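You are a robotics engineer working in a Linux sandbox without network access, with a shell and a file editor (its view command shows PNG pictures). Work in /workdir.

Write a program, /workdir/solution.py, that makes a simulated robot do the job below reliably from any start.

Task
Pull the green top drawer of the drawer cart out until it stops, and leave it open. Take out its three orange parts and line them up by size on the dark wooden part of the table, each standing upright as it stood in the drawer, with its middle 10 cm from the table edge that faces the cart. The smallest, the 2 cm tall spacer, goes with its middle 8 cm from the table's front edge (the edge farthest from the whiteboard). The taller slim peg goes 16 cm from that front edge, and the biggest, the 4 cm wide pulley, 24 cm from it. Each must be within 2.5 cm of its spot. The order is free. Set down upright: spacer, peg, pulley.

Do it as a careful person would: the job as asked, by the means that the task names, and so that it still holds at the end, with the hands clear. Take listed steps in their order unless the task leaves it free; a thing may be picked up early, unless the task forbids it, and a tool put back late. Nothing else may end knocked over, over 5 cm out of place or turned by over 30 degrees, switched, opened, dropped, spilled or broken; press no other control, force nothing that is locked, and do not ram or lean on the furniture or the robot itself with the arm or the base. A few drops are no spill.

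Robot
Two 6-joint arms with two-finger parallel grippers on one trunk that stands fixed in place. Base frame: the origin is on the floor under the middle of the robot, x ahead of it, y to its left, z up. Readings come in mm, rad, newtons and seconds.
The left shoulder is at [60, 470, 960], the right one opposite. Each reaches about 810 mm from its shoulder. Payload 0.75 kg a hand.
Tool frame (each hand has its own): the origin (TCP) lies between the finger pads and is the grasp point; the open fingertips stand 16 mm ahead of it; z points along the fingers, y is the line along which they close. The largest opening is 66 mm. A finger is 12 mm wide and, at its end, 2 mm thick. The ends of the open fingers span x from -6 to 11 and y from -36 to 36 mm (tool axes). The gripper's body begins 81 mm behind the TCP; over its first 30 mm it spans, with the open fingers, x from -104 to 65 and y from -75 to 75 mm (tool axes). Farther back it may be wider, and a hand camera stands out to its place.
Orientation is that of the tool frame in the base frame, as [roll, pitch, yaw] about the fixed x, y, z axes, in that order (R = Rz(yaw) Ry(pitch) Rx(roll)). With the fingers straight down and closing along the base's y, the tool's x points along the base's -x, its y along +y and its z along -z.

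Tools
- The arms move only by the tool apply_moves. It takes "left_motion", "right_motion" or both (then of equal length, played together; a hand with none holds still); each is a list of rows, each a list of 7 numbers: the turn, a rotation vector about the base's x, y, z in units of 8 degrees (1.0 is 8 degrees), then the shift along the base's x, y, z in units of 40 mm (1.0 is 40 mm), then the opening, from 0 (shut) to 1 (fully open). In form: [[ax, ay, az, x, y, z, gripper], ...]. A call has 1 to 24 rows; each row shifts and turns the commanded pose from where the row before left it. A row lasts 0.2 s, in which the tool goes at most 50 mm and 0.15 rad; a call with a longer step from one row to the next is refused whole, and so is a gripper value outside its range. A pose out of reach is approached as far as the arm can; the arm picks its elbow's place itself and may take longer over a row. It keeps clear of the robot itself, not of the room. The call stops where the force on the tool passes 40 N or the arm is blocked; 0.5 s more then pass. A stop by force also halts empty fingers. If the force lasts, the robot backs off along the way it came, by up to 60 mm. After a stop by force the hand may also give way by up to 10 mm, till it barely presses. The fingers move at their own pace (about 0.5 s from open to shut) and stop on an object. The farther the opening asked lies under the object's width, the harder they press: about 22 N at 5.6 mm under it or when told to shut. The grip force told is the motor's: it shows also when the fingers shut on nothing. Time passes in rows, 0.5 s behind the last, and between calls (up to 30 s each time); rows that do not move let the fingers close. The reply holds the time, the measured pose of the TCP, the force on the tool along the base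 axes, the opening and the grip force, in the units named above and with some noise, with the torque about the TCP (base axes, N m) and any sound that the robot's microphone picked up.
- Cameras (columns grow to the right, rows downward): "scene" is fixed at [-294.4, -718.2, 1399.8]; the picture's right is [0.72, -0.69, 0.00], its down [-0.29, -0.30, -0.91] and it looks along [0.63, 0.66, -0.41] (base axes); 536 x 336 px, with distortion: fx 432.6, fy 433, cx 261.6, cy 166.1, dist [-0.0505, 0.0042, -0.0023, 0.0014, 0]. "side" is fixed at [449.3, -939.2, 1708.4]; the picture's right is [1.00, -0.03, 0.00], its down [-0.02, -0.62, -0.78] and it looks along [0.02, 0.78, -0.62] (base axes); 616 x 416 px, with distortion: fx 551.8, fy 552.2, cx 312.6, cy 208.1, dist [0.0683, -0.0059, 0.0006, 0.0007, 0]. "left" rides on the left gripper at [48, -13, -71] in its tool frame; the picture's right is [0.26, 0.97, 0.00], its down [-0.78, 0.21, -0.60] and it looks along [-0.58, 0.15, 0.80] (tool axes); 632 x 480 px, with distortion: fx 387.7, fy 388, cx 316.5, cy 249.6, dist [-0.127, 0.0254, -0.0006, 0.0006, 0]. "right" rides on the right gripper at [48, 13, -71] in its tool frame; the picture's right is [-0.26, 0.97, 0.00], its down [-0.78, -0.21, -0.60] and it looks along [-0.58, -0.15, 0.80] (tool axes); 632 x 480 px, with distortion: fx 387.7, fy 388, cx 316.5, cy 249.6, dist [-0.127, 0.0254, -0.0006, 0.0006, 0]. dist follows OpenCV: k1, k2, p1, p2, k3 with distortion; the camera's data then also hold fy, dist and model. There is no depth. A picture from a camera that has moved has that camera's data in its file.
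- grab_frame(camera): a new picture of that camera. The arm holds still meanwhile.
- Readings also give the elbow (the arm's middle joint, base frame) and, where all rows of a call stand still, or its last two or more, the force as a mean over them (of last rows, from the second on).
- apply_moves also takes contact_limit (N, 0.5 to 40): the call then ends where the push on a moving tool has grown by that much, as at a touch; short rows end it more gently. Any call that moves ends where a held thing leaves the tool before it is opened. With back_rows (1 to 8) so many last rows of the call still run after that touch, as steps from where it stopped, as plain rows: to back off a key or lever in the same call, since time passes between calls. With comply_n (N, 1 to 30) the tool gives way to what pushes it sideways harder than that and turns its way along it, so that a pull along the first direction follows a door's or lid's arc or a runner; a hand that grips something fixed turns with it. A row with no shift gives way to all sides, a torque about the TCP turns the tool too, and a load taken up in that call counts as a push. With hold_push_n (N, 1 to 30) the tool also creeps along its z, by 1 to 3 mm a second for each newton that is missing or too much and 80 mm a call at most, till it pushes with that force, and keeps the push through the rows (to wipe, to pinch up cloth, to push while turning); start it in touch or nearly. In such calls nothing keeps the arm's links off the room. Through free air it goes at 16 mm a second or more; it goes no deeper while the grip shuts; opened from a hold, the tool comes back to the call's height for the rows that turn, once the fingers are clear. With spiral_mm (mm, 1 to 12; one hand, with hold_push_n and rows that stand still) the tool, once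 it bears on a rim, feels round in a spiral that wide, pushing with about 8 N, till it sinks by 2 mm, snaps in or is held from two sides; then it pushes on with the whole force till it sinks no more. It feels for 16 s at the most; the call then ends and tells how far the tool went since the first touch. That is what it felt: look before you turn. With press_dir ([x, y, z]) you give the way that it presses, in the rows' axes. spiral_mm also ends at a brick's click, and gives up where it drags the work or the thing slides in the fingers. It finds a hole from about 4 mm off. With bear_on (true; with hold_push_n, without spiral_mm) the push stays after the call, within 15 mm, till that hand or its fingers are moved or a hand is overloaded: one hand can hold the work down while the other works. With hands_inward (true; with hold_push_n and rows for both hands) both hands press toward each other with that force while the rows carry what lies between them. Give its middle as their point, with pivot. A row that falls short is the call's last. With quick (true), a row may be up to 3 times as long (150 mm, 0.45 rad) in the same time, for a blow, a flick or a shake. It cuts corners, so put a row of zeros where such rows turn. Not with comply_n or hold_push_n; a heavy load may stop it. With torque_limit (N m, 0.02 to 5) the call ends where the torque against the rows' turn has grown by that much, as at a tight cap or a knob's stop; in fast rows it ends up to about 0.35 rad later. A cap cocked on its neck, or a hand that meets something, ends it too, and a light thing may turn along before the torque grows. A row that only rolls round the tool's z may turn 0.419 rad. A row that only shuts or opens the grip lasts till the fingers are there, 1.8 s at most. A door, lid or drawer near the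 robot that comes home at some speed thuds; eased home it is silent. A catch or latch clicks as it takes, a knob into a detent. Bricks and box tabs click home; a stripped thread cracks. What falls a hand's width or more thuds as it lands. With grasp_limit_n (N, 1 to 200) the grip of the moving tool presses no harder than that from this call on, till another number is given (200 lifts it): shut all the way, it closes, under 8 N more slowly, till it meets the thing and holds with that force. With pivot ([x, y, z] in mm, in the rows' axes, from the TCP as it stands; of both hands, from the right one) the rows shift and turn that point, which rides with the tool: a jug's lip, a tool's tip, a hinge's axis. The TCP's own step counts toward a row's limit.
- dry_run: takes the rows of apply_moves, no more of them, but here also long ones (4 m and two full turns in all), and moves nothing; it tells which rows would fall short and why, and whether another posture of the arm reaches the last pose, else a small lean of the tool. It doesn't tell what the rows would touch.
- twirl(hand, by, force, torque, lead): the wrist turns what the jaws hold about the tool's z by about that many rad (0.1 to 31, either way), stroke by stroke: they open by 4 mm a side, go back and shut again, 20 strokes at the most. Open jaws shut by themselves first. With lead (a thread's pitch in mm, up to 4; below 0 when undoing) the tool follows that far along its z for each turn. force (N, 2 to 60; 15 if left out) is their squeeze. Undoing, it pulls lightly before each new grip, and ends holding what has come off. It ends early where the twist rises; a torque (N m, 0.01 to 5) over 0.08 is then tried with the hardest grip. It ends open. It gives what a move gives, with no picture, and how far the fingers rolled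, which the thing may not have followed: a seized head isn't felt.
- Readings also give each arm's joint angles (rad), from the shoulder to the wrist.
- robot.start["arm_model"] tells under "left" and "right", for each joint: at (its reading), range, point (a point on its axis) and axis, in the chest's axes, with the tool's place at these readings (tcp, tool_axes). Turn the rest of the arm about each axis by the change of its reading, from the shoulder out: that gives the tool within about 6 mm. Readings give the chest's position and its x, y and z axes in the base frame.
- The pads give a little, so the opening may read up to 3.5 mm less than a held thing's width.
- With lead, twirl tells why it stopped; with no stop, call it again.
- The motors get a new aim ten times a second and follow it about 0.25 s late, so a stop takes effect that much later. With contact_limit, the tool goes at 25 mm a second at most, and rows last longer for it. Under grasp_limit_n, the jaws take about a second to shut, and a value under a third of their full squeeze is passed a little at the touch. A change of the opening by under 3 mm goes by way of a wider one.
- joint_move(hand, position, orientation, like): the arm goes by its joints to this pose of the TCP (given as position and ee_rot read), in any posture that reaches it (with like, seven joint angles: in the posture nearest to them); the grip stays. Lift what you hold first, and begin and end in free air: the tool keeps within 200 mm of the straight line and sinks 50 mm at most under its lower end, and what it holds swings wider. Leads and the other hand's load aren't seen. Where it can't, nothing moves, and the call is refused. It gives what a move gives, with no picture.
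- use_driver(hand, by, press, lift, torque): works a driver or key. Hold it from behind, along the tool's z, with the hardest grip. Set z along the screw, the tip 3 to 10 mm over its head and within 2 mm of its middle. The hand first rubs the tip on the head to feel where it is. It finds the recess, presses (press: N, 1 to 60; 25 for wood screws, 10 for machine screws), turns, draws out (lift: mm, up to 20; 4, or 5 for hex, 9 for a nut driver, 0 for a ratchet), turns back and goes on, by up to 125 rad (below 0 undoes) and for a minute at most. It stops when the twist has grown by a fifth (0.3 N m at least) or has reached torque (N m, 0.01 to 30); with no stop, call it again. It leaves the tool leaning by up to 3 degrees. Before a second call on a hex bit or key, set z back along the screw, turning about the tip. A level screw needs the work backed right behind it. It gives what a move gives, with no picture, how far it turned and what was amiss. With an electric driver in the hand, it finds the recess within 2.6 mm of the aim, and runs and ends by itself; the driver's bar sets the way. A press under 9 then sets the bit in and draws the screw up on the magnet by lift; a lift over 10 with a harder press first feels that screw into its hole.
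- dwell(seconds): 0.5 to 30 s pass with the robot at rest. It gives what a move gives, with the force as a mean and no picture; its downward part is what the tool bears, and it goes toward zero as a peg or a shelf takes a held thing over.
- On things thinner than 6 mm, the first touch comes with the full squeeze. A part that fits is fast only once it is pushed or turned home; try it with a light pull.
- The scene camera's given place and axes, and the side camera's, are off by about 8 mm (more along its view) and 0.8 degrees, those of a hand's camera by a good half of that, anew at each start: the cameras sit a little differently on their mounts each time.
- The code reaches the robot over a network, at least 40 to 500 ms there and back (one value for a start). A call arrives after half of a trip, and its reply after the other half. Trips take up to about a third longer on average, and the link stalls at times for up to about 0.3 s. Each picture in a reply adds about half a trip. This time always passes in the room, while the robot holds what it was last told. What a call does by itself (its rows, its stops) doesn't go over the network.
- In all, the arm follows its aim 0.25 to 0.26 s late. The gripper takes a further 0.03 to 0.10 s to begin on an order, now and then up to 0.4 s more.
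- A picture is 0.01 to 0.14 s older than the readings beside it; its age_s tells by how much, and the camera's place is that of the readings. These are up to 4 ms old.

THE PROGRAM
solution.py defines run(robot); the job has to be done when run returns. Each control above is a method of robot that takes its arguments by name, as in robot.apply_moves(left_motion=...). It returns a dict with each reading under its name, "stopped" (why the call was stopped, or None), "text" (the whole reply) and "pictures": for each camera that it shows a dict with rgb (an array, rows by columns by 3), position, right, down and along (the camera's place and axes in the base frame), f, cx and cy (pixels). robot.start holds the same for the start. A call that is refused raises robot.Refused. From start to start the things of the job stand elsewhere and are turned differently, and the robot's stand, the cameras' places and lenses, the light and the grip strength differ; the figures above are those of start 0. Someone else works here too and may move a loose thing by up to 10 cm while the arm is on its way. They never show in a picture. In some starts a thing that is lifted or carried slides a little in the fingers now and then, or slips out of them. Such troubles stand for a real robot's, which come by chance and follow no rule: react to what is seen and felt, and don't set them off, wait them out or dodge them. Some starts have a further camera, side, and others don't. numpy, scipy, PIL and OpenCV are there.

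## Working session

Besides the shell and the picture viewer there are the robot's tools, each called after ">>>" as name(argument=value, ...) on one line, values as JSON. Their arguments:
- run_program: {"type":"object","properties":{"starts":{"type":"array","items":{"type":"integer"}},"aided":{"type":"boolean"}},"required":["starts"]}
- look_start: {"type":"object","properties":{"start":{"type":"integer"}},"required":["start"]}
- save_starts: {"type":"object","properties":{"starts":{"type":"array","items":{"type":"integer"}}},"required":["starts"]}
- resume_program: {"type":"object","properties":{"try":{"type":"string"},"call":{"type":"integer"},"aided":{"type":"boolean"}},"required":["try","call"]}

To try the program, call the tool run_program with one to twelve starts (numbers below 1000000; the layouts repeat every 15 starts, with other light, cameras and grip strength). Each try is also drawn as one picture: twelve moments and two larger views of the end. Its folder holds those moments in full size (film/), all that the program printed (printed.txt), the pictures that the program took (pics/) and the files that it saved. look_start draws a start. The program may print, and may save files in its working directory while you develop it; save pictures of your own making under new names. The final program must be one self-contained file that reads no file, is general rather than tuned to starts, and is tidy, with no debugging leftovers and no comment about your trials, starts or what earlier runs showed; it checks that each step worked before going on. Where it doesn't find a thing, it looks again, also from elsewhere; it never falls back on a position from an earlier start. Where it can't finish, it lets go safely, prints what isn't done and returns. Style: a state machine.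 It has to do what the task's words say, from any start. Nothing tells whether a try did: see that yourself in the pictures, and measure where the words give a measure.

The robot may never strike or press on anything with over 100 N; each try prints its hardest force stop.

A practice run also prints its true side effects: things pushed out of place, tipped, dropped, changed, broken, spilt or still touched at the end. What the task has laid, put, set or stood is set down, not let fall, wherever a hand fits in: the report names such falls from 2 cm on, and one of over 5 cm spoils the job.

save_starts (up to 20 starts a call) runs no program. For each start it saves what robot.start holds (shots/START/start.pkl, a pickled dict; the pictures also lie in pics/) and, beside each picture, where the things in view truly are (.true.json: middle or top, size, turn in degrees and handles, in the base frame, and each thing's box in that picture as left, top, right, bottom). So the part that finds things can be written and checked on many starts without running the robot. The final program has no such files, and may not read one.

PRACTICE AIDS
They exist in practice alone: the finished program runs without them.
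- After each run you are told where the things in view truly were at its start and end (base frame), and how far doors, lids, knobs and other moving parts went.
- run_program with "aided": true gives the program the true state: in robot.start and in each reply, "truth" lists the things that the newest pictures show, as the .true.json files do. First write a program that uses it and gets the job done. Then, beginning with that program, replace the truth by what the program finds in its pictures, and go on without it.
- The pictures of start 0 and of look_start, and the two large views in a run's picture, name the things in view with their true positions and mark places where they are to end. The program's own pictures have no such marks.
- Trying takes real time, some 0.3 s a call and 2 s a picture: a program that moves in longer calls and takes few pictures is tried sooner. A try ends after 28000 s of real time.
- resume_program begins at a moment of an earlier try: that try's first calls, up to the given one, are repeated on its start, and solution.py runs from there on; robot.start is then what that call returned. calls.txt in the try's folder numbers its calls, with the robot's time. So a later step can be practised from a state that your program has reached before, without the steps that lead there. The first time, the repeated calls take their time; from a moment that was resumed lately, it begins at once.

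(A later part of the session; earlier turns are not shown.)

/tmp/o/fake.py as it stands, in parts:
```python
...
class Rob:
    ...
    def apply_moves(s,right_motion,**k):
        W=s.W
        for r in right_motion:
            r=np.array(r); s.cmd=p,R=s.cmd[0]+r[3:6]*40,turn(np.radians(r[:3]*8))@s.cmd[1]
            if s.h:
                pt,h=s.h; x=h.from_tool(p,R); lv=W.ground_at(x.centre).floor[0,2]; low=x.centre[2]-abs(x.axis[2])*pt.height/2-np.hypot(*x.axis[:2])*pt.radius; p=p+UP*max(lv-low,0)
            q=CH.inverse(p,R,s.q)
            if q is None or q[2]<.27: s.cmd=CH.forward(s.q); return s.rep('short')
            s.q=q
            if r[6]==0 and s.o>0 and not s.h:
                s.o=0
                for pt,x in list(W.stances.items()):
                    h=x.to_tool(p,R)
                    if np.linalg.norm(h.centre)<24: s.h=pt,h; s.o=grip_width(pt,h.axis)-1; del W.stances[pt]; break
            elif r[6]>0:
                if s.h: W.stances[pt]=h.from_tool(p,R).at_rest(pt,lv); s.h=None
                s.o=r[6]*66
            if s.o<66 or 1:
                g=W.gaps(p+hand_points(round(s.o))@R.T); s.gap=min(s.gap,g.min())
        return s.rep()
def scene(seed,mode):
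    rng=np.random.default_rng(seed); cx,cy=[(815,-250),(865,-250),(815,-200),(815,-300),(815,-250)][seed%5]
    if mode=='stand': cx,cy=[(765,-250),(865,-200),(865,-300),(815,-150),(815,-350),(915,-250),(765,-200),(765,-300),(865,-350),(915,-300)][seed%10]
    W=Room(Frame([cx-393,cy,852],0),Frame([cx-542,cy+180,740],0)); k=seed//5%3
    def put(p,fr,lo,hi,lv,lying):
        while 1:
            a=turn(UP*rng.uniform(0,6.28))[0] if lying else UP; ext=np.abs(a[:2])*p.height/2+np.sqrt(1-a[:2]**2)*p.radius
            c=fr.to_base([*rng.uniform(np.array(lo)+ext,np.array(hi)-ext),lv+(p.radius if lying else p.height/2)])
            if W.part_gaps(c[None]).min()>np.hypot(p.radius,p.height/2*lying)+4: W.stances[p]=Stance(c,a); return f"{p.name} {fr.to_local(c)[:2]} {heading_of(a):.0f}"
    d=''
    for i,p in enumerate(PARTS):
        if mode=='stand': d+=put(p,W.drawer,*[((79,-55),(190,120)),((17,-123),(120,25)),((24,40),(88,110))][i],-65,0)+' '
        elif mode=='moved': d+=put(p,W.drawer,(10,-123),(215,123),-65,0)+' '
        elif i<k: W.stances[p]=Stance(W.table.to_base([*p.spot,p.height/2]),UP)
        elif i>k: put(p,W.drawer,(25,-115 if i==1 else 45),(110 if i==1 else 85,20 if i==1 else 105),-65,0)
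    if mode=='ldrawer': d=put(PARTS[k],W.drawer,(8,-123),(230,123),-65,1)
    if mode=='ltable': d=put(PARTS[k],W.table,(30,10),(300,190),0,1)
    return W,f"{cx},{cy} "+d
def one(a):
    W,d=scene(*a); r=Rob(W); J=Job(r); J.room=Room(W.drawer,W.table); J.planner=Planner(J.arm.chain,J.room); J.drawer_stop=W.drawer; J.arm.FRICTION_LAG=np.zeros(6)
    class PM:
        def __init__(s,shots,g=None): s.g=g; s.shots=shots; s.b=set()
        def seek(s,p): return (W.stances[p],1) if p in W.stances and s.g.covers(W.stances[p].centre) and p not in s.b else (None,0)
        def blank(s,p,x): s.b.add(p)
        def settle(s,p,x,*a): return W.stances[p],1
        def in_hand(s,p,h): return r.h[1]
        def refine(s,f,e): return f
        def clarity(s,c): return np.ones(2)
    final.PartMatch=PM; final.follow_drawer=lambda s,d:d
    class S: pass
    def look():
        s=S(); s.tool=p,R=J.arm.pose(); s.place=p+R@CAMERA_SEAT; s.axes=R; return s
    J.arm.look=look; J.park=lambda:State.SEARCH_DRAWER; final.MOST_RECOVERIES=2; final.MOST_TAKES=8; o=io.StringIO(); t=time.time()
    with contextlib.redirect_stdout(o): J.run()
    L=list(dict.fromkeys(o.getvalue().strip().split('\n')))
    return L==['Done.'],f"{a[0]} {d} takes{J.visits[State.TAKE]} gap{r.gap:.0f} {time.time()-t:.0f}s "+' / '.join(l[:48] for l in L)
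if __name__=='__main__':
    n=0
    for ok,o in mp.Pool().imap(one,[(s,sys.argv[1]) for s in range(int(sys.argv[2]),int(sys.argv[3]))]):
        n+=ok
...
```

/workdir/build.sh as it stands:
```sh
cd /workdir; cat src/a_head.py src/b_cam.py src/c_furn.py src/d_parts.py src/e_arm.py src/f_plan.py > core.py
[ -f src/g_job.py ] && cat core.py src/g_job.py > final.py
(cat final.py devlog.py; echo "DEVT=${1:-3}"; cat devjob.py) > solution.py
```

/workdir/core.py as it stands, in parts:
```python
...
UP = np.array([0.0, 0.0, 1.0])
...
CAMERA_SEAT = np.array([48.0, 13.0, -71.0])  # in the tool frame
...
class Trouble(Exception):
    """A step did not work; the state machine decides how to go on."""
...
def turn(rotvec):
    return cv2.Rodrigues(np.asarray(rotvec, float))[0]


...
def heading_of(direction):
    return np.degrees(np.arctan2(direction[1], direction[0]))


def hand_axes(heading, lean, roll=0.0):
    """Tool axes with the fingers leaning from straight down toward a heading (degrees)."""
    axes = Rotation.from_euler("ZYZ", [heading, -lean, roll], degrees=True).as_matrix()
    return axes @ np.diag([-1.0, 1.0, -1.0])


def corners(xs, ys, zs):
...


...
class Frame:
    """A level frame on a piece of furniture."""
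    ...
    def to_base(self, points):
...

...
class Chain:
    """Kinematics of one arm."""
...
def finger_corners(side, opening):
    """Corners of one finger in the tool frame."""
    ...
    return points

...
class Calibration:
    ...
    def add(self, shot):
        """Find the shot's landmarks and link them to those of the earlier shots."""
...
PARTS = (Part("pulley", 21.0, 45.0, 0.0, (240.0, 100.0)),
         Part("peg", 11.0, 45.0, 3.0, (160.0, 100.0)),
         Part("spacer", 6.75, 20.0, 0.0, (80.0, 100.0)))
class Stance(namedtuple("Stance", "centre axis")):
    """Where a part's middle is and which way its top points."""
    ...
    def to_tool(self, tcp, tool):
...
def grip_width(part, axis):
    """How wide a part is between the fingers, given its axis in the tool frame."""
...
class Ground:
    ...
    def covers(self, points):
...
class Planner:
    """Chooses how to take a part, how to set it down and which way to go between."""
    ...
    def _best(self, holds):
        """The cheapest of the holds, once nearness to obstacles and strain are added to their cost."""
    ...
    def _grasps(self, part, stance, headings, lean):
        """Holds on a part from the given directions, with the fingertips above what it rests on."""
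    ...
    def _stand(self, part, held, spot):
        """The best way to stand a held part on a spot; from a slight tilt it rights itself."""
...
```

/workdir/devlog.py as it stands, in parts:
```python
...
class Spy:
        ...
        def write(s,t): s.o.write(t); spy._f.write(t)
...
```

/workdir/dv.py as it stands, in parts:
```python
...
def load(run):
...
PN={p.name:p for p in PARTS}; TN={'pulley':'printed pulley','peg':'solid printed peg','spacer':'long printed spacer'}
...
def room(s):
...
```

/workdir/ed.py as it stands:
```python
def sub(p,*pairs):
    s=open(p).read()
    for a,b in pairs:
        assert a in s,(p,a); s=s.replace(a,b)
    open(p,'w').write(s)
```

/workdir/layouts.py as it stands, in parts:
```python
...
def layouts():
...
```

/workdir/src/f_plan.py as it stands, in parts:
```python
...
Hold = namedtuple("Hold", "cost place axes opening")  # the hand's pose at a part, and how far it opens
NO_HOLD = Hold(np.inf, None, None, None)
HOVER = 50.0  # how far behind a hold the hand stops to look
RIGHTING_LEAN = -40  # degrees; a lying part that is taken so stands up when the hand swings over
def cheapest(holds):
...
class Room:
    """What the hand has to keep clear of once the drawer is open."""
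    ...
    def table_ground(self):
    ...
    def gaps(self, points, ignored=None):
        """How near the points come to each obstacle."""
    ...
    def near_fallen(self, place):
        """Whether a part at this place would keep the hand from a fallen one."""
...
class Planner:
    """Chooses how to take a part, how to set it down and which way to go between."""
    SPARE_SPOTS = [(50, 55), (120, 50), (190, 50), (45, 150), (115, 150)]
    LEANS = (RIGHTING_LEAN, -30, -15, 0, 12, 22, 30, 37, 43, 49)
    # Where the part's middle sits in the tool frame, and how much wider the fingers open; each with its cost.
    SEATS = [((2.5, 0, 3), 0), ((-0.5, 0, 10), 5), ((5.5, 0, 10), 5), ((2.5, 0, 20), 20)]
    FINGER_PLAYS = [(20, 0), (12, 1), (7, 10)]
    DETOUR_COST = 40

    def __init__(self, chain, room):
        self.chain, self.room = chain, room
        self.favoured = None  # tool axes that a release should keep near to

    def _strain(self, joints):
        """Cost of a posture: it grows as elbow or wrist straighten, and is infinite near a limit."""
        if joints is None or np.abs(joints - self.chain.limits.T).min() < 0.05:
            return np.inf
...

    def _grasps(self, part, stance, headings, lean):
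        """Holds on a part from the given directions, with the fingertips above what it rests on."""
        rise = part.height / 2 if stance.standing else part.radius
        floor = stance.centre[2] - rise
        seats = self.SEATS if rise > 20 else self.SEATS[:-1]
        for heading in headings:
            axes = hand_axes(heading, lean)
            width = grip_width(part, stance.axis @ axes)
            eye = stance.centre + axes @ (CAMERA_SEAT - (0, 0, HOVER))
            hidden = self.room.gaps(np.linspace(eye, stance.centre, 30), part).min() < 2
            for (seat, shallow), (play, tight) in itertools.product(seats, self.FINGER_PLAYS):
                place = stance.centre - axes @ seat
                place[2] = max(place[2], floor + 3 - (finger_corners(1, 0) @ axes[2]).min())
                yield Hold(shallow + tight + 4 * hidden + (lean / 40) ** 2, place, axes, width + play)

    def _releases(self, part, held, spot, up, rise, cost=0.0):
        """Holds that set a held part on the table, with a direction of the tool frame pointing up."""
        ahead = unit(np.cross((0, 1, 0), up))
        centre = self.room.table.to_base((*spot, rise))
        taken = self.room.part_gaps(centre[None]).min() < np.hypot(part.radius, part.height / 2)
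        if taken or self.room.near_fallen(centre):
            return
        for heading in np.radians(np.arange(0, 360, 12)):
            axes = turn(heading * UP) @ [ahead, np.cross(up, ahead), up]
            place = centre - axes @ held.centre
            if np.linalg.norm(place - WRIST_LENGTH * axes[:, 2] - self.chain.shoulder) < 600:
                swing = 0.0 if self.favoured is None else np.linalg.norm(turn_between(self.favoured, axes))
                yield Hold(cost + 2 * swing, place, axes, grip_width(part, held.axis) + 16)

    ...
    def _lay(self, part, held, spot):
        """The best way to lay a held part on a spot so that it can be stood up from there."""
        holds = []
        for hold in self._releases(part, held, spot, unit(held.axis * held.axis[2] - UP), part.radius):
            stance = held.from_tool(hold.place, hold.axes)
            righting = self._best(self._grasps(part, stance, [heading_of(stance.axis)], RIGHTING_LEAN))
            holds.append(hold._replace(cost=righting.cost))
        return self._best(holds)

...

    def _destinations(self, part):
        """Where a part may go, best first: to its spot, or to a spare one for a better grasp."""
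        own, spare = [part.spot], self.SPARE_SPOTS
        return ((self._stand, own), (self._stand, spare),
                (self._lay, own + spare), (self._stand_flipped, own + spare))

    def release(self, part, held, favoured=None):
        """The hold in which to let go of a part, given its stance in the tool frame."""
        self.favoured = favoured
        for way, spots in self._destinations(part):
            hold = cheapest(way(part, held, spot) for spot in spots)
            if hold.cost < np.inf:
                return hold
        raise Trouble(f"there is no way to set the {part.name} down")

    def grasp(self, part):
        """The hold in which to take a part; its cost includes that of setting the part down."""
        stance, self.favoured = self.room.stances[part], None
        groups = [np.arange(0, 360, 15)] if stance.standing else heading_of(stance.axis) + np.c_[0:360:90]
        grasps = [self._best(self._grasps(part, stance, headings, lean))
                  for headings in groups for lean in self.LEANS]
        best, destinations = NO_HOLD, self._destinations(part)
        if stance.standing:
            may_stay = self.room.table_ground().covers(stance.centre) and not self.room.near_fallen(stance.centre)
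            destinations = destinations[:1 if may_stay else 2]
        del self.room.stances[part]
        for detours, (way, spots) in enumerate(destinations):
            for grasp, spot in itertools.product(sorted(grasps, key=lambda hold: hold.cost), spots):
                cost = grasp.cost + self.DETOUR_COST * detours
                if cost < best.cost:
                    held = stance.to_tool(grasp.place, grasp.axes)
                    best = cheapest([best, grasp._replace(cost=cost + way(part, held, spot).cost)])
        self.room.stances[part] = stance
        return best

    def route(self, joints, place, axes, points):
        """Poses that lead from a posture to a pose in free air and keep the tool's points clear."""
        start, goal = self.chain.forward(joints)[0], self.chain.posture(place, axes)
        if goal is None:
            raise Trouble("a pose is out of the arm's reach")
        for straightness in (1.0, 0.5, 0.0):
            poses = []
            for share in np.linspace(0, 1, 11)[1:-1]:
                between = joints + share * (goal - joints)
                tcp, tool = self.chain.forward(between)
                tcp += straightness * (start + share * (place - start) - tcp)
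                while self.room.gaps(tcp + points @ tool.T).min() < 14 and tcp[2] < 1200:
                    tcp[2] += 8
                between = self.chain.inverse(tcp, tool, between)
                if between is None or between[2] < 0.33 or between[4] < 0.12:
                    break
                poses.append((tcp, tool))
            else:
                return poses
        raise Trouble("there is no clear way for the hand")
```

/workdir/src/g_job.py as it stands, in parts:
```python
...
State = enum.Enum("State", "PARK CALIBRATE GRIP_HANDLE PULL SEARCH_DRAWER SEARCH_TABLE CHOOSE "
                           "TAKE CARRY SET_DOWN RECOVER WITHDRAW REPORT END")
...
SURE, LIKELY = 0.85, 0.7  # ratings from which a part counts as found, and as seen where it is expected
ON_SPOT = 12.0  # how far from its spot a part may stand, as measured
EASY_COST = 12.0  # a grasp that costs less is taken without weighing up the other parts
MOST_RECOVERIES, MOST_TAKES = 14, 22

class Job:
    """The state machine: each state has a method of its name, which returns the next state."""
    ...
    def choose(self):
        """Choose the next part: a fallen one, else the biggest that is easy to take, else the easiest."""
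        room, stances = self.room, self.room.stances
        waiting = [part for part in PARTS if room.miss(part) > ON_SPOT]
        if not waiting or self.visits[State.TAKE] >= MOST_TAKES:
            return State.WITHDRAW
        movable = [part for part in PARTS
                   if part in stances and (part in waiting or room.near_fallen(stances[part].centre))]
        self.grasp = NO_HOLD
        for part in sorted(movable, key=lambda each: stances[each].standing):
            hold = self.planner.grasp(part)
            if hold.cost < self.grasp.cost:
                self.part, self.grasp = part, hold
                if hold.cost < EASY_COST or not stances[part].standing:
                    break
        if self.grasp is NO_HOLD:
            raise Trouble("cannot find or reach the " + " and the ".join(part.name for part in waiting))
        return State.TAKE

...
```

```bash
cd /workdir && grep -n -v '^[0-9]' runs/019_start10/spy.txt | sed -n '/staged drop/,$p' | cut -c1-150 | head -130
```

```text
212:staged drop: spacer drawer
213:# release spacer [6.9 0.  9.4] [-0.38, 0.0, -0.93] c1.6 h84 l22 o30 [347.8  86.9 757.1]
217:CARRY: the spacer has left the fingers
220:# grip (8.0,) tcp [342.3  65.5 802.7]
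222:# -> SEARCH_DRAWER tcp [343.9  68.5 889.3]
224:# grip (66.0,) tcp [344.4  68.4 891.7]
229:# TRUE spacer [479.0, -156.0, 797.0] 0 shot 26
236:# settle pulley [ 554.7 -173.4  806.9] [0.0, 0.0, 1.0] 1.25
237:# settle pulley [ 559.7 -172.3  806.2] [0.24, -0.97, 0.0] 0.79
238:# settle peg [ 546.  -163.5  805.9] [0.0, 0.0, 1.0] 0.67
239:# settle peg [ 554.6 -166.8  797.8] [-1.0, 0.07, 0.0] 0.65
240:# settle spacer [ 474.  -150.2  793.8] [0.0, 0.0, 1.0] 1.35
241:# settle spacer [ 474.  -149.8  795.8] [0.35, -0.94, 0.0] 1.03
242:# settle pulley [ 554.7 -173.4  806.9] [0.0, 0.0, 1.0] 1.25
243:# settle pulley [ 559.7 -172.3  806.2] [0.24, -0.97, 0.0] 0.79
244:# settle peg [ 546.  -163.5  805.9] [0.0, 0.0, 1.0] 0.67
245:# settle peg [ 554.6 -166.8  797.8] [-1.0, 0.07, 0.0] 0.65
246:# -> SEARCH_TABLE tcp [ 531.2 -245.7  991. ]
248:# grip (66.0,) tcp [ 531.9 -245.8  990.7]
258:# settle peg [427.9  86.4 757.5] [0.0, 0.0, 1.0] 1.17
259:# settle peg [437.   92.7 744.2] [-0.82, -0.57, 0.0] 0.78
260:# -> CHOOSE tcp [232.3  92.  913.2] D [ 418.  -195.8  850.2] 0.67 T [268.7 -16.8 735.8] 0.65
261:# grasp pulley c42.9 h15 l12 o62 [ 556.5 -172.9  810.8]
262:# grasp spacer c5.7 h105 l22 o34 [ 473.7 -149.1  805.7]
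263:# -> TAKE tcp [232.3  92.  913.2]
266:# grip (33.5,) tcp [ 476.1 -164.3  902.3]
270:# settle spacer [ 474.  -150.7  794.1] [0.0, 0.0, 1.0] 1.3
271:# settle pulley [ 532.9 -201.8  807.3] [0.0, 0.0, 1.0] 0.12
272:# settle pulley [ 534.1 -205.8  809.8] [0.86, -0.51, 0.0] 0.07
273:# settle peg [ 546.1 -197.8  817.3] [0.0, 0.0, 1.0] 0.12
274:# settle peg [ 543.  -191.4  801.8] [0.9, -0.43, 0.0] 0.36
278:# grip (0,) tcp [ 473.5 -148.7  804.9]
280:# -> CARRY tcp [ 474.1 -148.9  892.1]
281:# release spacer [5.9 0.  9.2] [-0.37, -0.0, -0.93] c1.8 h84 l22 o30 [347.7  86.1 756.5]
287:# TRUE spacer [350.0, 60.0, 797.0] 1 shot 33
288:# settle spacer [343.1  64.7 792.9] [-0.0, -0.0, 1.0] 1.05
289:# settle spacer [343.1  64.7 792.9] [-0.0, -0.0, 1.0] 1.05
290:# inhand spacer [5.9 0.  9.2] > [ 5.9 -0.   9.2] tilt [-0. -0.  0.] 0
291:# settle pulley [392.8  59.6 758.3] [0.0, 0.0, 1.0] 0.18
292:# settle pulley [393.2  63.2 758. ] [-0.45, -0.9, 0.0] 0.19
293:# settle peg [407.4  68.6 776.9] [0.0, 0.0, 1.0] 0.26
294:# settle peg [420.3  62.8 749.8] [0.19, -0.98, 0.0] 0.23
295:# release spacer [ 5.9 -0.   9.2] [-0.37, -0.0, -0.93] c1.8 h84 l22 o30 [347.7  86.1 756.5]
296:# -> SET_DOWN tcp [343.3  66.7 803.7]
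305:# grip (29.5,) tcp [348.4  90.  757. ]
310:# TRUE spacer [356.0, 84.0, 750.0] 0 shot 34
311:# settle spacer [348.5  88.4 745.8] [0.0, 0.0, 1.0] 1.25
313:# -> SEARCH_DRAWER tcp [348.9  71.7 897.7]
315:# grip (66.0,) tcp [348.9  71.5 898.9]
326:# settle pulley [ 555.  -173.3  806.7] [0.0, 0.0, 1.0] 1.26
327:# settle pulley [ 556.6 -173.9  805.8] [0.17, -0.99, 0.0] 0.81
328:# settle peg [ 547.1 -183.4  807.3] [0.0, 0.0, 1.0] 0.66
329:# settle peg [ 554.8 -166.3  797.4] [-0.99, 0.15, 0.0] 0.65
330:# settle spacer [ 540.1 -177.4  791.4] [0.0, 0.0, 1.0] 0.68
331:# settle spacer [ 540.1 -172.   789.3] [0.09, -1.0, 0.0] 0.7
332:# -> CHOOSE tcp [ 532.7 -245.1  989.9] D [ 418.3 -195.7  850.8] 0.86 T [268.7 -16.8 735.8] 0.65
333:# grasp pulley c22.4 h-135 l-30 o62 [ 551.7 -176.5  816.4]
334:# -> TAKE tcp [ 532.7 -245.1  989.9]
338:# grip (62.0,) tcp [ 530.6 -194.   893.1]
343:# settle pulley [ 555.8 -173.9  807.4] [0.0, 0.0, 1.0] 1.21
347:# grip (0,) tcp [ 552.3 -174.5  816.4]
349:# -> CARRY tcp [ 553.2 -176.6  891.9]
350:# release pulley [-1.9  0.   9.3] [0.5, -0.01, -0.87] c1.9 h-84 l-30 o58 [312.3 130.7 767.3]
352:CARRY: the arm was stopped: stopped in row 1 (right hand): the held thing left the tool; the commanded pose is now the measured one
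355:# grip (8.0,) tcp [ 553.4 -175.3  893.3]
356:# -> SEARCH_DRAWER tcp [ 553.4 -175.3  893.3]
358:# grip (66.0,) tcp [ 553.6 -174.8  893.5]
363:# TRUE pulley [593.0, -141.0, 808.0] 90 shot 39
370:# settle pulley [ 586.5 -137.1  804.5] [0.0, 0.0, 1.0] 0.75
371:# settle pulley [ 587.9 -134.2  805.6] [-0.57, -0.82, 0.0] 1.25
372:# settle peg [ 574.6 -141.2  805.5] [0.0, 0.0, 1.0] 0.69
373:# settle peg [ 583.6 -146.5  791. ] [0.81, -0.58, 0.0] 0.81
374:# settle spacer [ 591.6 -157.4  800.4] [0.0, 0.0, 1.0] 0.72
375:# settle spacer [ 570.5 -137.2  793.1] [-0.53, -0.85, 0.0] 0.79
376:# -> SEARCH_TABLE tcp [ 564.9 -272.8  996.3]
378:# grip (66.0,) tcp [ 565.2 -273.   996.1]
388:# settle peg [427.5  86.  758.3] [0.0, 0.0, 1.0] 1.15
389:# settle peg [435.4  94.1 745.8] [-0.69, -0.72, 0.0] 0.76
390:# settle spacer [348.1  88.7 746. ] [0.0, 0.0, 1.0] 1.23
391:# settle spacer [350.5  89.1 742.9] [-0.95, -0.31, 0.0] 0.95
392:# settle peg [427.5  86.  758.3] [0.0, 0.0, 1.0] 1.15
393:# settle peg [435.4  94.1 745.8] [-0.69, -0.72, 0.0] 0.76
394:# -> CHOOSE tcp [261.3  61.7 912.9] D [ 418.7 -194.9  851. ] 0.17 T [268.7 -16.8 735.8] 0.65
395:# grasp pulley c61.8 h55 l12 o62 [ 589.  -132.7  809.7]
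396:# -> TAKE tcp [261.3  61.7 912.9]
399:# grip (62.0,) tcp [ 581.1 -139.5  882.7]
407:# settle pulley [ 587.6 -134.4  805.9] [0.57, 0.82, 0.0] 1.21
412:# grip (0,) tcp [ 589.3 -130.7  810.2]
414:# -> CARRY tcp [ 588.1 -132.2  898.1]
415:# release pulley [ 4.9 -0.   3.3] [-0.98, 0.0, 0.22] c13.4 h84 l89 o58 [317.7  35.4 766.8]
423:# TRUE pulley [317.0, -13.0, 766.0] 5 shot 46
424:# settle pulley [310.9  -9.  764.1] [0.01, 0.19, 0.98] 0.65
425:# settle pulley [311.1  -7.8 763.3] [0.0, 0.07, 1.0] 0.76
426:# inhand pulley [ 4.9 -0.   3.3] > [ 7.3 -0.   7.5] tilt [-0.  -6.7  0. ] 0
427:# release pulley [ 7.3 -0.   7.5] [-0.99, 0.0, 0.1] c9.2 h84 l90 o58 [317.3  31.3 767.5]
428:# -> SET_DOWN tcp [310.2 -15.4 770.3]
438:# grip (58.0,) tcp [318.4  33.  768.4]
442:# TRUE pulley [325.0, 35.0, 762.0] 0 shot 47
443:# settle pulley [319.2  38.8 758.3] [0.0, 0.0, 1.0] 0.0
444:SET_DOWN: the pulley is not where it is expected
447:# grip (65.8,) tcp [309.3 -19.5 770.2]
449:# -> SEARCH_DRAWER tcp [311.5 -15.8 899. ]
451:# grip (66.0,) tcp [310.9 -15.8 899. ]
462:# -> SEARCH_TABLE tcp [ 548.9 -261.9  995.1]
464:# grip (66.0,) tcp [ 549.3 -261.9  995.1]
474:# settle pulley [318.4  39.3 759.5] [0.0, 0.0, 1.0] 1.23
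475:# settle pulley [320.4  41.3 752.2] [-0.55, -0.83, 0.0] 0.76
476:# settle peg [427.9  86.4 757.9] [0.0, 0.0, 1.0] 1.18
477:# settle peg [436.4  93.5 745.4] [-0.77, -0.63, 0.0] 0.79
478:# settle spacer [348.5  88.7 745.2] [0.0, 0.0, 1.0] 1.26
479:# settle spacer [349.   86.5 750.5] [0.1, -1.0, 0.0] 0.91
480:# settle pulley [318.4  39.3 759.5] [0.0, 0.0, 1.0] 1.23
481:# settle pulley [320.4  41.3 752.2] [-0.55, -0.83, 0.0] 0.76
482:# settle peg [427.9  86.4 757.9] [0.0, 0.0, 1.0] 1.18
483:# settle peg [436.4  93.5 745.4] [-0.77, -0.63, 0.0] 0.79
484:# settle peg [427.9  86.4 757.9] [0.0, 0.0, 1.0] 1.18
485:# settle peg [436.4  93.5 745.4] [-0.77, -0.63, 0.0] 0.79
486:# -> CHOOSE tcp [248.1  77.2 913.5] D [ 418.2 -195.2  850.5] 0.39 T [268.7 -16.8 735.8] 0.65
487:# grasp pulley NONE
488:CHOOSE: cannot find or reach the pulley
491:# grip (66.0,) tcp [247.8  78.7 913.4]
492:# -> SEARCH_DRAWER tcp [247.8  78.7 913.4]
494:# grip (66.0,) tcp [247.8  78.8 913.3]
504:# -> SEARCH_TABLE tcp [ 533.2 -245.   994.2]
506:# grip (66.0,) tcp [ 533.3 -245.1  993.8]
516:# settle pulley [318.6  39.3 758.5] [0.0, 0.0, 1.0] 1.21
517:# settle pulley [319.4  40.7 753.4] [-0.42, -0.91, 0.0] 0.74
518:# settle peg [427.9  86.  757.5] [0.0, 0.0, 1.0] 1.17
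519:# settle peg [437.   92.7 744.8] [-0.81, -0.59, 0.0] 0.79
520:# settle spacer [348.5  88.7 745.2] [0.0, 0.0, 1.0] 1.27
```

```bash
cd /workdir && grep -E '^# (grasp|release)' runs/019_start10/spy.txt | head -8 | cut -c1-150; sed -n '344,355p' runs/019_start10/spy.txt | cut -c1-330; python3 - <<'E'
from dv import *
S=load('019_start10'); ch=Chain(pickle.load(open('shots/0/start.pkl','rb')),'right')
R=room(S[-1]); P=Planner(ch,R); p=PN['pulley']
peg=Stance(np.array([427.9,86.4,757.9]),UP); sp=Stance(np.array([348.5,88.7,745.2]),UP)
for name,st in [('none',{}),('peg',{PN['peg']:peg}),('both',{PN['peg']:peg,PN['spacer']:sp})]:
    R.stances=dict(st); o=[]
    for lean in P.LEANS:
        ax=hand_axes(0,lean); r=[]
        for seat,_ in P.SEATS:
            r.append(P._stand(p,Stance(np.array(seat,float),UP@ax),p.spot).cost)
        o.append(f"{lean}:"+'/'.join(f'{x:.0f}' for x in r))
    print(name,*o)
for where,c in [('spare',[318.4,39.3,759.5]),('drawer',[555,-173.3,806.7])]:
    st=Stance(np.array(c),UP); R.stances[p]=st
    print(where,*[f"{l}:{P._best(P._grasps(p,st,np.arange(0,360,15),l)).cost:.0f}" for l in P.LEANS])
E
```

```text
# grasp pulley c13.4 h60 l49 o62 [ 554.7 -174.1  811.1]
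# grasp peg c10.3 h-90 l22 o42 [ 525.5 -299.5  815.9]
# release peg [-1.1  0.   8.7] [-0.38, 0.0, -0.93] c1.3 h60 l22 o38 [425.4  81.2 765.9]
# release peg [-1.1  0.   8.7] [-0.38, 0.0, -0.93] c1.3 h60 l22 o38 [425.4  81.2 765.9]
# grasp pulley c42.9 h45 l12 o62 [ 556.1 -172.2  810.6]
# grasp spacer c5.7 h105 l22 o34 [ 473.2 -148.1  805.9]
# release spacer [6.9 0.  9.4] [-0.38, 0.0, -0.93] c1.6 h84 l22 o30 [347.8  86.9 757.1]
# grasp pulley c42.9 h15 l12 o62 [ 556.5 -172.9  810.8]
215 416.4 go<take<g 4r [ 10.9  10.1 -25.1]  p[547.8, -187.5, 834.2] F[-12.9, -7.3, 3.5] o62.0/0.1 q[ 27.4  34.2  89.7  16.3  28.  149.7] 
216 417.9 go<take<g 4r [  7.1   8.  -17. ]  p[555.3, -179.2, 817.2] F[-13.4, -7.1, 4.8] o62.0/0.2 q[ 27.8  37.7  86.8  16.8  27.5 149.9] 
217 419.7 grip<g<take<g 2r [0. 0. 0.]  p[554.8, -176.8, 817.4] F[-9.9, -6.0, 4.5] o40.9/23.2 q[ 27.9  37.8  86.7  17.4  27.4 149.6] 
# grip (0,) tcp [ 552.3 -174.5  816.4]
218 421.8 go<take<g 6r [  2.9  -3.8 100.5]  p[556.2, -179.8, 893.0] F[0.8, 0.8, -8.5] o23.4/0.0 q[ 27.8  30.7  83.   11.6  38.3 155.4] 
# -> CARRY tcp [ 553.2 -176.6  891.9]
# release pulley [-1.9  0.   9.3] [0.5, -0.01, -0.87] c1.9 h-84 l-30 o58 [312.3 130.7 767.3]
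219 423.0 go<_travel<_bring_over 20r [-238.9  283.9  -12.4]  p[556.1, -178.0, 894.2] F[6.7, 4.1, 1.4] o0.0/18.5 q[ 28.   30.7  82.8  11.6  38.2 155.5] ['stopped in row 1 (right hand): the held thing left the tool; the commanded pose is now the measured one']
CARRY: the arm was stopped: stopped in row 1 (right hand): the held thing left the tool; the commanded pose is now the measured one
220 424.2 rest<_holding<_back_out<recover<g   p[556.3, -178.4, 894.1] F[5.0, 2.9, 1.9] o0.0/17.9 q[ 28.   30.7  82.8  11.6  38.2 155.5] 
221 425.9 grip<g<_back_out<recover 2r [0. 0. 0.]  p[556.4, -178.5, 894.4] F[5.0, 2.7, 2.2] o7.9/0.2 q[ 28.   30.7  82.9  11.6  38.  155.7] 
# grip (8.0,) tcp [ 553.4 -175.3  893.3]
none -40:10/9/16/3 -30:inf/9/9/9 -15:inf/inf/inf/inf 0:inf/inf/inf/inf 12:inf/inf/inf/inf 22:inf/inf/inf/inf 30:inf/8/8/5 37:7/5/5/2 43:inf/3/3/2 49:8/6/5/2
peg -40:inf/inf/inf/8 -30:inf/12/inf/11 -15:inf/inf/inf/inf 0:inf/inf/inf/inf 12:inf/inf/inf/inf 22:inf/inf/inf/inf 30:inf/11/9/6 37:inf/9/7/4 43:inf/15/4/7 49:inf/11/7/8
both -40:inf/inf/inf/8 -30:inf/12/inf/11 -15:inf/inf/inf/inf 0:inf/inf/inf/inf 12:inf/inf/inf/inf 22:inf/inf/inf/inf 30:inf/11/9/6 37:inf/9/7/4 43:inf/15/4/7 49:inf/11/7/8
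spare -40:5 -30:4 -15:3 0:3 12:2 22:2 30:3 37:4 43:6 49:6
drawer -40:inf -30:10 -15:3 0:3 12:2 22:2 30:3 37:3 43:4 49:5
```

```bash
cd /workdir && python3 - <<'E'
from ed import sub
s=open('src/f_plan.py').read()
a=s.index('    def _grasps('); b=s.index('    def _releases(')
s=s[:a]+'''    def _grasps(self, part, stance, headings, lean, seats):
        """Holds on a part from the given directions, with the fingertips above what it rests on."""
        rise = part.height / 2 if stance.standing else part.radius
        floor = stance.centre[2] - rise
        seats = [(seat, shallow) for seat, shallow in seats if seat[2] <= max(rise, 10)]
        for heading in headings if seats else ():
            axes = hand_axes(heading, lean)
            width = grip_width(part, stance.axis @ axes)
            eye = stance.centre + axes @ (CAMERA_SEAT - (0, 0, HOVER))
            hidden = self.room.gaps(np.linspace(eye, stance.centre, 30), part).min() < 2
            for (seat, shallow), (play, tight) in itertools.product(seats, self.FINGER_PLAYS):
                place = stance.centre - axes @ seat
                place[2] = max(place[2], floor + 3 - (finger_corners(1, 0) @ axes[2]).min())
                yield Hold(shallow + tight + 4 * hidden + (lean / 40) ** 2, place, axes, width + play)

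'''+s[b:]
a=s.index('    def _destinations('); b=s.index('    def route(')
s=s[:a]+'''    def _destinations(self, part):
        """How and where a part may go, and at what cost: to its spot, or to a spare one for a better grasp."""
        own, spare = [part.spot], self.SPARE_SPOTS
        nearby = part.spot + corners((-5, 5), (-5, 5), (0,))[:, :2]
        return ((self._stand, own, 0), (self._stand, nearby, 25), (self._stand, spare, 40),
                (self._lay, own + spare, 80), (self._stand_flipped, own + spare, 120))

    def release(self, part, held, favoured=None):
        """The hold in which to let go of a part, given its stance in the tool frame."""
        self.favoured = favoured
        for way, spots, _ in self._destinations(part):
            hold = cheapest(way(part, held, spot) for spot in spots)
            if hold.cost < np.inf:
                return hold
        raise Trouble(f"there is no way to set the {part.name} down")

    def grasp(self, part):
        """The hold in which to take a part; its cost includes that of setting the part down."""
        stance, self.favoured = self.room.stances[part], None
        groups = [np.arange(0, 360, 15)] if stance.standing else heading_of(stance.axis) + np.c_[0:360:90]
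        grasps = [self._best(self._grasps(part, stance, headings, lean, [seat]))
                  for headings, lean, seat in itertools.product(groups, self.LEANS, self.SEATS)]
        best, destinations = NO_HOLD, self._destinations(part)
        if stance.standing:
            may_stay = self.room.table_ground().covers(stance.centre) and not self.room.near_fallen(stance.centre)
            destinations = destinations[:2 if may_stay else 3]
        del self.room.stances[part]
        for way, spots, detour in destinations:
            for grasp, spot in itertools.product(sorted(grasps, key=lambda hold: hold.cost), spots):
                cost = grasp.cost + detour
                if cost < best.cost:
                    held = stance.to_tool(grasp.place, grasp.axes)
                    best = cheapest([best, grasp._replace(cost=cost + way(part, held, spot).cost)])
        self.room.stances[part] = stance
        return best

    def _outlook(self, part, parts):
        """What the other parts will cost once this one stands on its spot."""
        stances = self.room.stances
        now, stances[part] = stances[part], Stance(self.room.table.to_base((*part.spot, part.height / 2)), UP)
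        cost = sum(min(self.grasp(other).cost, 200) for other in parts if other is not part)
        stances[part] = now
        return cost

    def next_take(self, parts):
        """The part to take next, and its hold: a fallen one, else the first if easy, else the best for all."""
        stances, options = self.room.stances, [(np.inf, None, NO_HOLD)]
        for part in sorted(parts, key=lambda each: stances[each].standing):
            hold = self.grasp(part)
            if hold is NO_HOLD:
                continue
            if not stances[part].standing or (part is parts[0] and hold.cost < self.EASY_COST):
                return part, hold
            options.append((hold.cost + self._outlook(part, parts), part, hold))
        return min(options, key=lambda option: option[0])[1:]

'''+s[b:]
open('src/f_plan.py','w').write(s)
sub('src/f_plan.py',
("    DETOUR_COST = 40\n","    EASY_COST = 12  # a grasp that costs less need not be weighed against those of the other parts\n"),
("""            righting = self._best(self._grasps(part, stance, [heading_of(stance.axis)], RIGHTING_LEAN))
            holds.append(hold._replace(cost=righting.cost))
""","""            rightings = self._grasps(part, stance, [heading_of(stance.axis)], RIGHTING_LEAN, self.SEATS)
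            holds.append(hold._replace(cost=self._best(rightings).cost))
"""))
s=open('src/g_job.py').read()
a=s.index('        self.grasp = NO_HOLD\n        for part in sorted(movable'); b=s.index('        if self.grasp is NO_HOLD:')
s=s[:a]+'        self.part, self.grasp = self.planner.next_take(movable)\n'+s[b:]
open('src/g_job.py','w').write(s)
sub('src/g_job.py',("EASY_COST = 12.0  # a grasp that costs less is taken without weighing up the other parts\n",""),
('"""Choose the next part: a fallen one, else the biggest that is easy to take, else the easiest."""','"""Choose the next part among those that are off their spots or in the way of a fallen one."""'))
# fake: the real layouts, with noisy frames and an imperfect grasp
sub('fake.py',
("    rng=np.random.default_rng(seed); cx,cy=","""    if mode=='real':
        from layouts import layouts
        rng=np.random.default_rng(seed); T=layouts()[seed%15 if seed<1000 else 10+seed%2]; c=np.array(T['green cart drawer']['centre']); n=lambda k=3:rng.normal(0,2.5,k)
        W=Room(Frame([c[0]-393,c[1],852]+n(),rng.normal(0,.01)),Frame([c[0]-539,c[1]+182,739]+n(),rng.normal(0,.01))); W.rng=rng
        for p,k,df in zip(PARTS,('printed pulley','solid printed peg','long printed spacer'),([140,40,-42.5],[0,0,0],[50,75,-55])):
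            x=np.array(T[k]['centre'])-[234,0,0] if k in T else W.drawer.to_base(df); x=x+n(); x[2]=W.drawer.origin[2]-65+p.height/2; W.stances[p]=Stance(x,UP)
        return W,f"{c[:2]}"
    rng=np.random.default_rng(seed); cx,cy="""),
("if np.linalg.norm(h.centre)<24: s.h=pt,h;","if np.linalg.norm(h.centre)<24:\n                        if hasattr(W,'rng'): k=W.rng.choice([1,1,3]); h=Stance(h.centre+W.rng.normal(0,1.5,3)*[1,0,1]-h.axis*(k-1)*W.rng.uniform(0,5),turn([0,W.rng.normal(0,.04)*(k-1),0])@h.axis)\n                        W.order=getattr(W,'order','')+pt.name[:3]+f'{s.J.grasp.cost:.0f} '\n                        s.h=pt,h;"),
("r=Rob(W); J=Job(r);","r=Rob(W); J=r.J=Job(r);"),
("takes{J.visits[State.TAKE]}","{getattr(W,'order','')}takes{J.visits[State.TAKE]}"))
E
sh build.sh; timeout 570 python3 fake.py real 0 15 v | cut -c1-160
```

```text
0 [ 865. -250.] pul10 peg5 spa7 takes3 gap5 34s Done.
1 [ 815. -250.] pul4 peg4 spa16 takes3 gap6 25s Done.
2 [ 815. -250.] pul4 peg4 spa4 takes3 gap8 22s Done.
3 [ 815. -250.] pul4 peg4 spa15 takes3 gap6 16s Done.
4 [ 815. -200.] pul8 peg5 spa6 takes3 gap2 16s Done.
5 [ 815. -250.] pul4 peg3 spa5 takes3 gap8 13s Done.
6 [ 815. -250.] pul4 peg4 spa4 takes3 gap8 18s Done.
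7 [ 815. -250.] pul4 peg6 spa5 takes3 gap8 19s Done.
8 [ 815. -300.] pul4 peg4 spa6 takes3 gap7 13s Done.
9 [ 815. -300.] pul4 peg3 spa4 takes3 gap6 13s Done.
10 [ 815. -200.] pul9 peg10 spa6 takes3 gap6 14s Done.
11 [ 815. -200.] pul12 peg4 spa6 takes3 gap4 17s Done.
12 [ 815. -250.] pul4 peg33 spa6 takes3 gap4 22s Done.
13 [ 815. -250.] pul4 peg3 spa5 takes3 gap8 14s Done.
14 [ 815. -300.] pul4 peg3 spa4 takes3 gap8 13s Done.
15 clean
```

```bash
cd /workdir && python3 - <<'E'
from ed import sub
sub('src/f_plan.py',("        for heading in headings if seats else ():\n","        for heading in headings:\n"))
E
sh build.sh; (python3 fake.py real 1000 1030 v | cut -c1-160 | awk '{printf "%s | ", substr($0,20)} END{print ""}'; python3 fake.py real 15 90; echo stand; python3 fake.py stand 0 30; echo moved; python3 fake.py moved 0 30; echo ldrawer; python3 fake.py ldrawer 0 10 v) > /tmp/f.txt 2>&1; cut -c1-2000 /tmp/f.txt
```

```text
Still running in the background as job /tmp/bash_jobs.1000/a7605f54513a (pid 5579).
```

```bash
sleep 240; cut -c1-2000 /tmp/f.txt
```

```text
pul10 peg10 spa6 takes3 gap7 18s Done. | pul9 peg4 spa5 takes3 gap6 22s Done. | pul6 peg10 spa6 takes3 gap4 17s Done. | pul10 peg4 spa6 takes3 gap8 18s Done. | pul13 peg11 spa5 takes3 gap6 62s Done. | pul11 peg4 spa6 takes3 gap8 18s Done. | pul11 peg11 spa6 takes3 gap8 19s Done. | pul13 peg4 spa5 takes3 gap8 70s Done. | pul7 peg11 spa5 takes3 gap5 18s Done. | pul13 peg4 spa6 takes3 gap8 72s Done. | pul9 peg10 spa5 takes3 gap5 15s Done. | pul13 peg4 spa6 takes3 gap8 81s Done. | pul8 peg7 spa6 takes3 gap6 21s Done. | pul11 peg4 spa6 takes3 gap8 22s Done. | pul7 peg7 spa5 takes3 gap7 20s Done. | pul11 peg4 spa5 takes3 gap8 23s Done. | pul12 peg11 spa6 takes3 gap5 60s Done. | pul12 peg4 spa6 takes3 gap8 75s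 Done. | pul12 spa6 peg16 takes3 gap3 89s Done. | pul11 peg4 spa5 takes3 gap5 25s Done. | pul8 peg11 spa6 takes3 gap7 22s Done. | pul10 peg4 spa6 takes3 gap3 25s Done. | pul11 peg7 spa5 takes3 gap7 23s Done. | pul13 peg4 spa5 takes3 gap3 86s Done. | pul13 peg7 spa6 takes3 gap6 68s Done. | pul12 peg4 spa5 takes3 gap8 24s Done. | pul14 peg10 spa6 takes3 gap6 78s Done. | pul12 peg4 spa6 takes3 gap8 31s Done. | pul7 peg11 spa6 takes3 gap8 21s Done. | pul11 peg4 spa6 takes3 gap6 22s Done. |  | 
75 clean
stand
1 865,-200 pulley [135.  92.] 0 peg [40.  8.] 0 spacer [46. 71.] 0  peg10 pul45 spa18 takes3 gap1 181s CHOOSE: cannot find or reach the pulley / Not done: the pulley is not seen standing on its
3 815,-150 pulley [106.  -3.] 0 peg [ 93. -39.] 0 spacer [36. 71.] 0  pul43 peg11 spa53 takes3 gap0 226s CHOOSE: cannot find or reach the pulley / Not done: the pulley is not seen standing on its
5 915,-250 pulley [156.  73.] 0 peg [ 70. -76.] 0 spacer [33. 68.] 0  peg8 pul44 spa26 takes3 gap2 236s CHOOSE: cannot find or reach the pulley / Not done: the pulley is not seen standing on its
11 865,-200 pulley [109.  32.] 0 peg [  77. -108.] 0 spacer [38. 99.] 0  pul43 peg12 spa25 takes3 gap1 226s CHOOSE: cannot find or reach the pulley / Not done: the pulley is not seen standing on its
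```

```bash
cd /workdir && kill -- -$(cat /tmp/bash_jobs.1000/a7605f54513a/pid); python3 - <<'E'
from dv import *
ch=Chain(pickle.load(open('shots/0/start.pkl','rb')),'right'); p=PN['pulley']
for cx,cy in [(865,-200),(815,-150),(915,-250)]:
  R=Room(Frame([cx-393,cy,852],0),Frame([cx-542,cy+180,740],0)); P=Planner(ch,R)
  for d in [(-5,-5),(-10,-10),(-14,0),(-14,-14)]:
    o=[]
    for lean in (37,43,49,55):
        ax=hand_axes(0,lean)
        o.append(f"{lean}:"+'/'.join(f'{P._stand(p,Stance(np.array(seat,float),UP@ax),np.add(p.spot,d)).cost:.0f}' for seat,_ in P.SEATS))
    print(cx,cy,d,*o)
E
```

```text
865 -200 (-5, -5) 37:inf/inf/inf/inf 43:inf/inf/inf/inf 49:inf/inf/inf/inf 55:inf/inf/inf/inf
865 -200 (-10, -10) 37:inf/inf/inf/21 43:inf/inf/inf/18 49:inf/inf/inf/30 55:inf/inf/inf/inf
865 -200 (-14, 0) 37:inf/inf/inf/12 43:inf/inf/inf/9 49:inf/inf/inf/27 55:inf/inf/inf/14
865 -200 (-14, -14) 37:inf/inf/inf/13 43:inf/inf/inf/11 49:inf/inf/inf/15 55:inf/inf/inf/22
815 -150 (-5, -5) 37:inf/inf/inf/inf 43:inf/inf/inf/inf 49:inf/inf/inf/inf 55:inf/inf/inf/inf
815 -150 (-10, -10) 37:inf/inf/inf/inf 43:inf/inf/inf/inf 49:inf/inf/inf/inf 55:inf/inf/inf/inf
815 -150 (-14, 0) 37:inf/inf/inf/inf 43:inf/inf/inf/inf 49:inf/inf/inf/inf 55:inf/inf/inf/inf
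815 -150 (-14, -14) 37:inf/inf/inf/inf 43:inf/inf/inf/inf 49:inf/inf/inf/inf 55:inf/inf/inf/inf
915 -250 (-5, -5) 37:inf/inf/inf/inf 43:inf/inf/inf/inf 49:inf/inf/inf/13 55:inf/inf/inf/10
915 -250 (-10, -10) 37:inf/inf/inf/10 43:inf/inf/inf/9 49:inf/inf/inf/9 55:inf/inf/inf/10
915 -250 (-14, 0) 37:inf/inf/inf/12 43:inf/inf/inf/9 49:inf/inf/inf/6 55:inf/inf/inf/3
915 -250 (-14, -14) 37:inf/inf/inf/13 43:inf/35/65/11 49:inf/30/40/15 55:inf/24/30/20
```

```bash
cd /workdir && python3 - <<'E'
from ed import sub
sub('src/f_plan.py',
("""        nearby = part.spot + corners((-5, 5), (-5, 5), (0,))[:, :2]
        return ((self._stand, own, 0), (self._stand, nearby, 25), (self._stand, spare, 40),
                (self._lay, own + spare, 80), (self._stand_flipped, own + spare, 120))
""","""        return ((self._stand, own, 0), (self._stand, own + self.LEEWAY, 20), (self._stand, own + 2 * self.LEEWAY, 30),
                (self._stand, spare, 40), (self._lay, own + spare, 80), (self._stand_flipped, own + spare, 120))
"""),
("destinations[:2 if may_stay else 3]","destinations[:3 if may_stay else 4]"),
("    LEANS = (RIGHTING_LEAN,","    LEEWAY = np.array([(-5, -5), (-7, 0), (0, -7), (4, 0)])  # shifts of a spot that is just out of reach\n    LEANS = (RIGHTING_LEAN,"),
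("options.append((hold.cost + self._outlook(part, parts), part, hold))","options.append((hold.cost + self._outlook(part, parts) + 3 * parts.index(part), part, hold))"))
sub('src/g_job.py',("ON_SPOT = 12.0","ON_SPOT = 17.0"))
sub('fake.py',("for s in range(int(sys.argv[2]),int(sys.argv[3]))]","for s in (eval(sys.argv[2]) if ',' in sys.argv[2] else range(int(sys.argv[2]),int(sys.argv[3])))]"))
E
sh build.sh; timeout 575 python3 fake.py stand 1,5,11,15,2,9 0 v | cut -c1-200
```

```text
1 865,-200 pulley [135.  92.] 0 peg [40.  8.] 0 spacer [46. 71.] 0  pul45 pul64 peg10 spa7 takes4 gap1 207s Done.
5 915,-250 pulley [156.  73.] 0 peg [ 70. -76.] 0 spacer [33. 68.] 0  pul44 pul53 peg8 spa18 takes4 gap1 226s Done.
11 865,-200 pulley [109.  32.] 0 peg [  77. -108.] 0 spacer [38. 99.] 0  pul43 pul64 peg12 spa13 takes4 gap1 167s Done.
15 915,-250 pulley [148.  75.] 0 peg [  56. -106.] 0 spacer [60. 55.] 0  pul44 pul53 peg13 spa5 takes4 gap1 212s Done.
2 865,-300 pulley [118.   6.] 0 peg [  94. -100.] 0 spacer [61. 88.] 0  pul4 peg4 spa4 takes3 gap8 14s Done.
9 915,-300 pulley [160.   4.] 0 peg [ 77. -14.] 0 spacer [67. 98.] 0  pul8 peg4 spa5 takes3 gap4 23s Done.
6 clean
```

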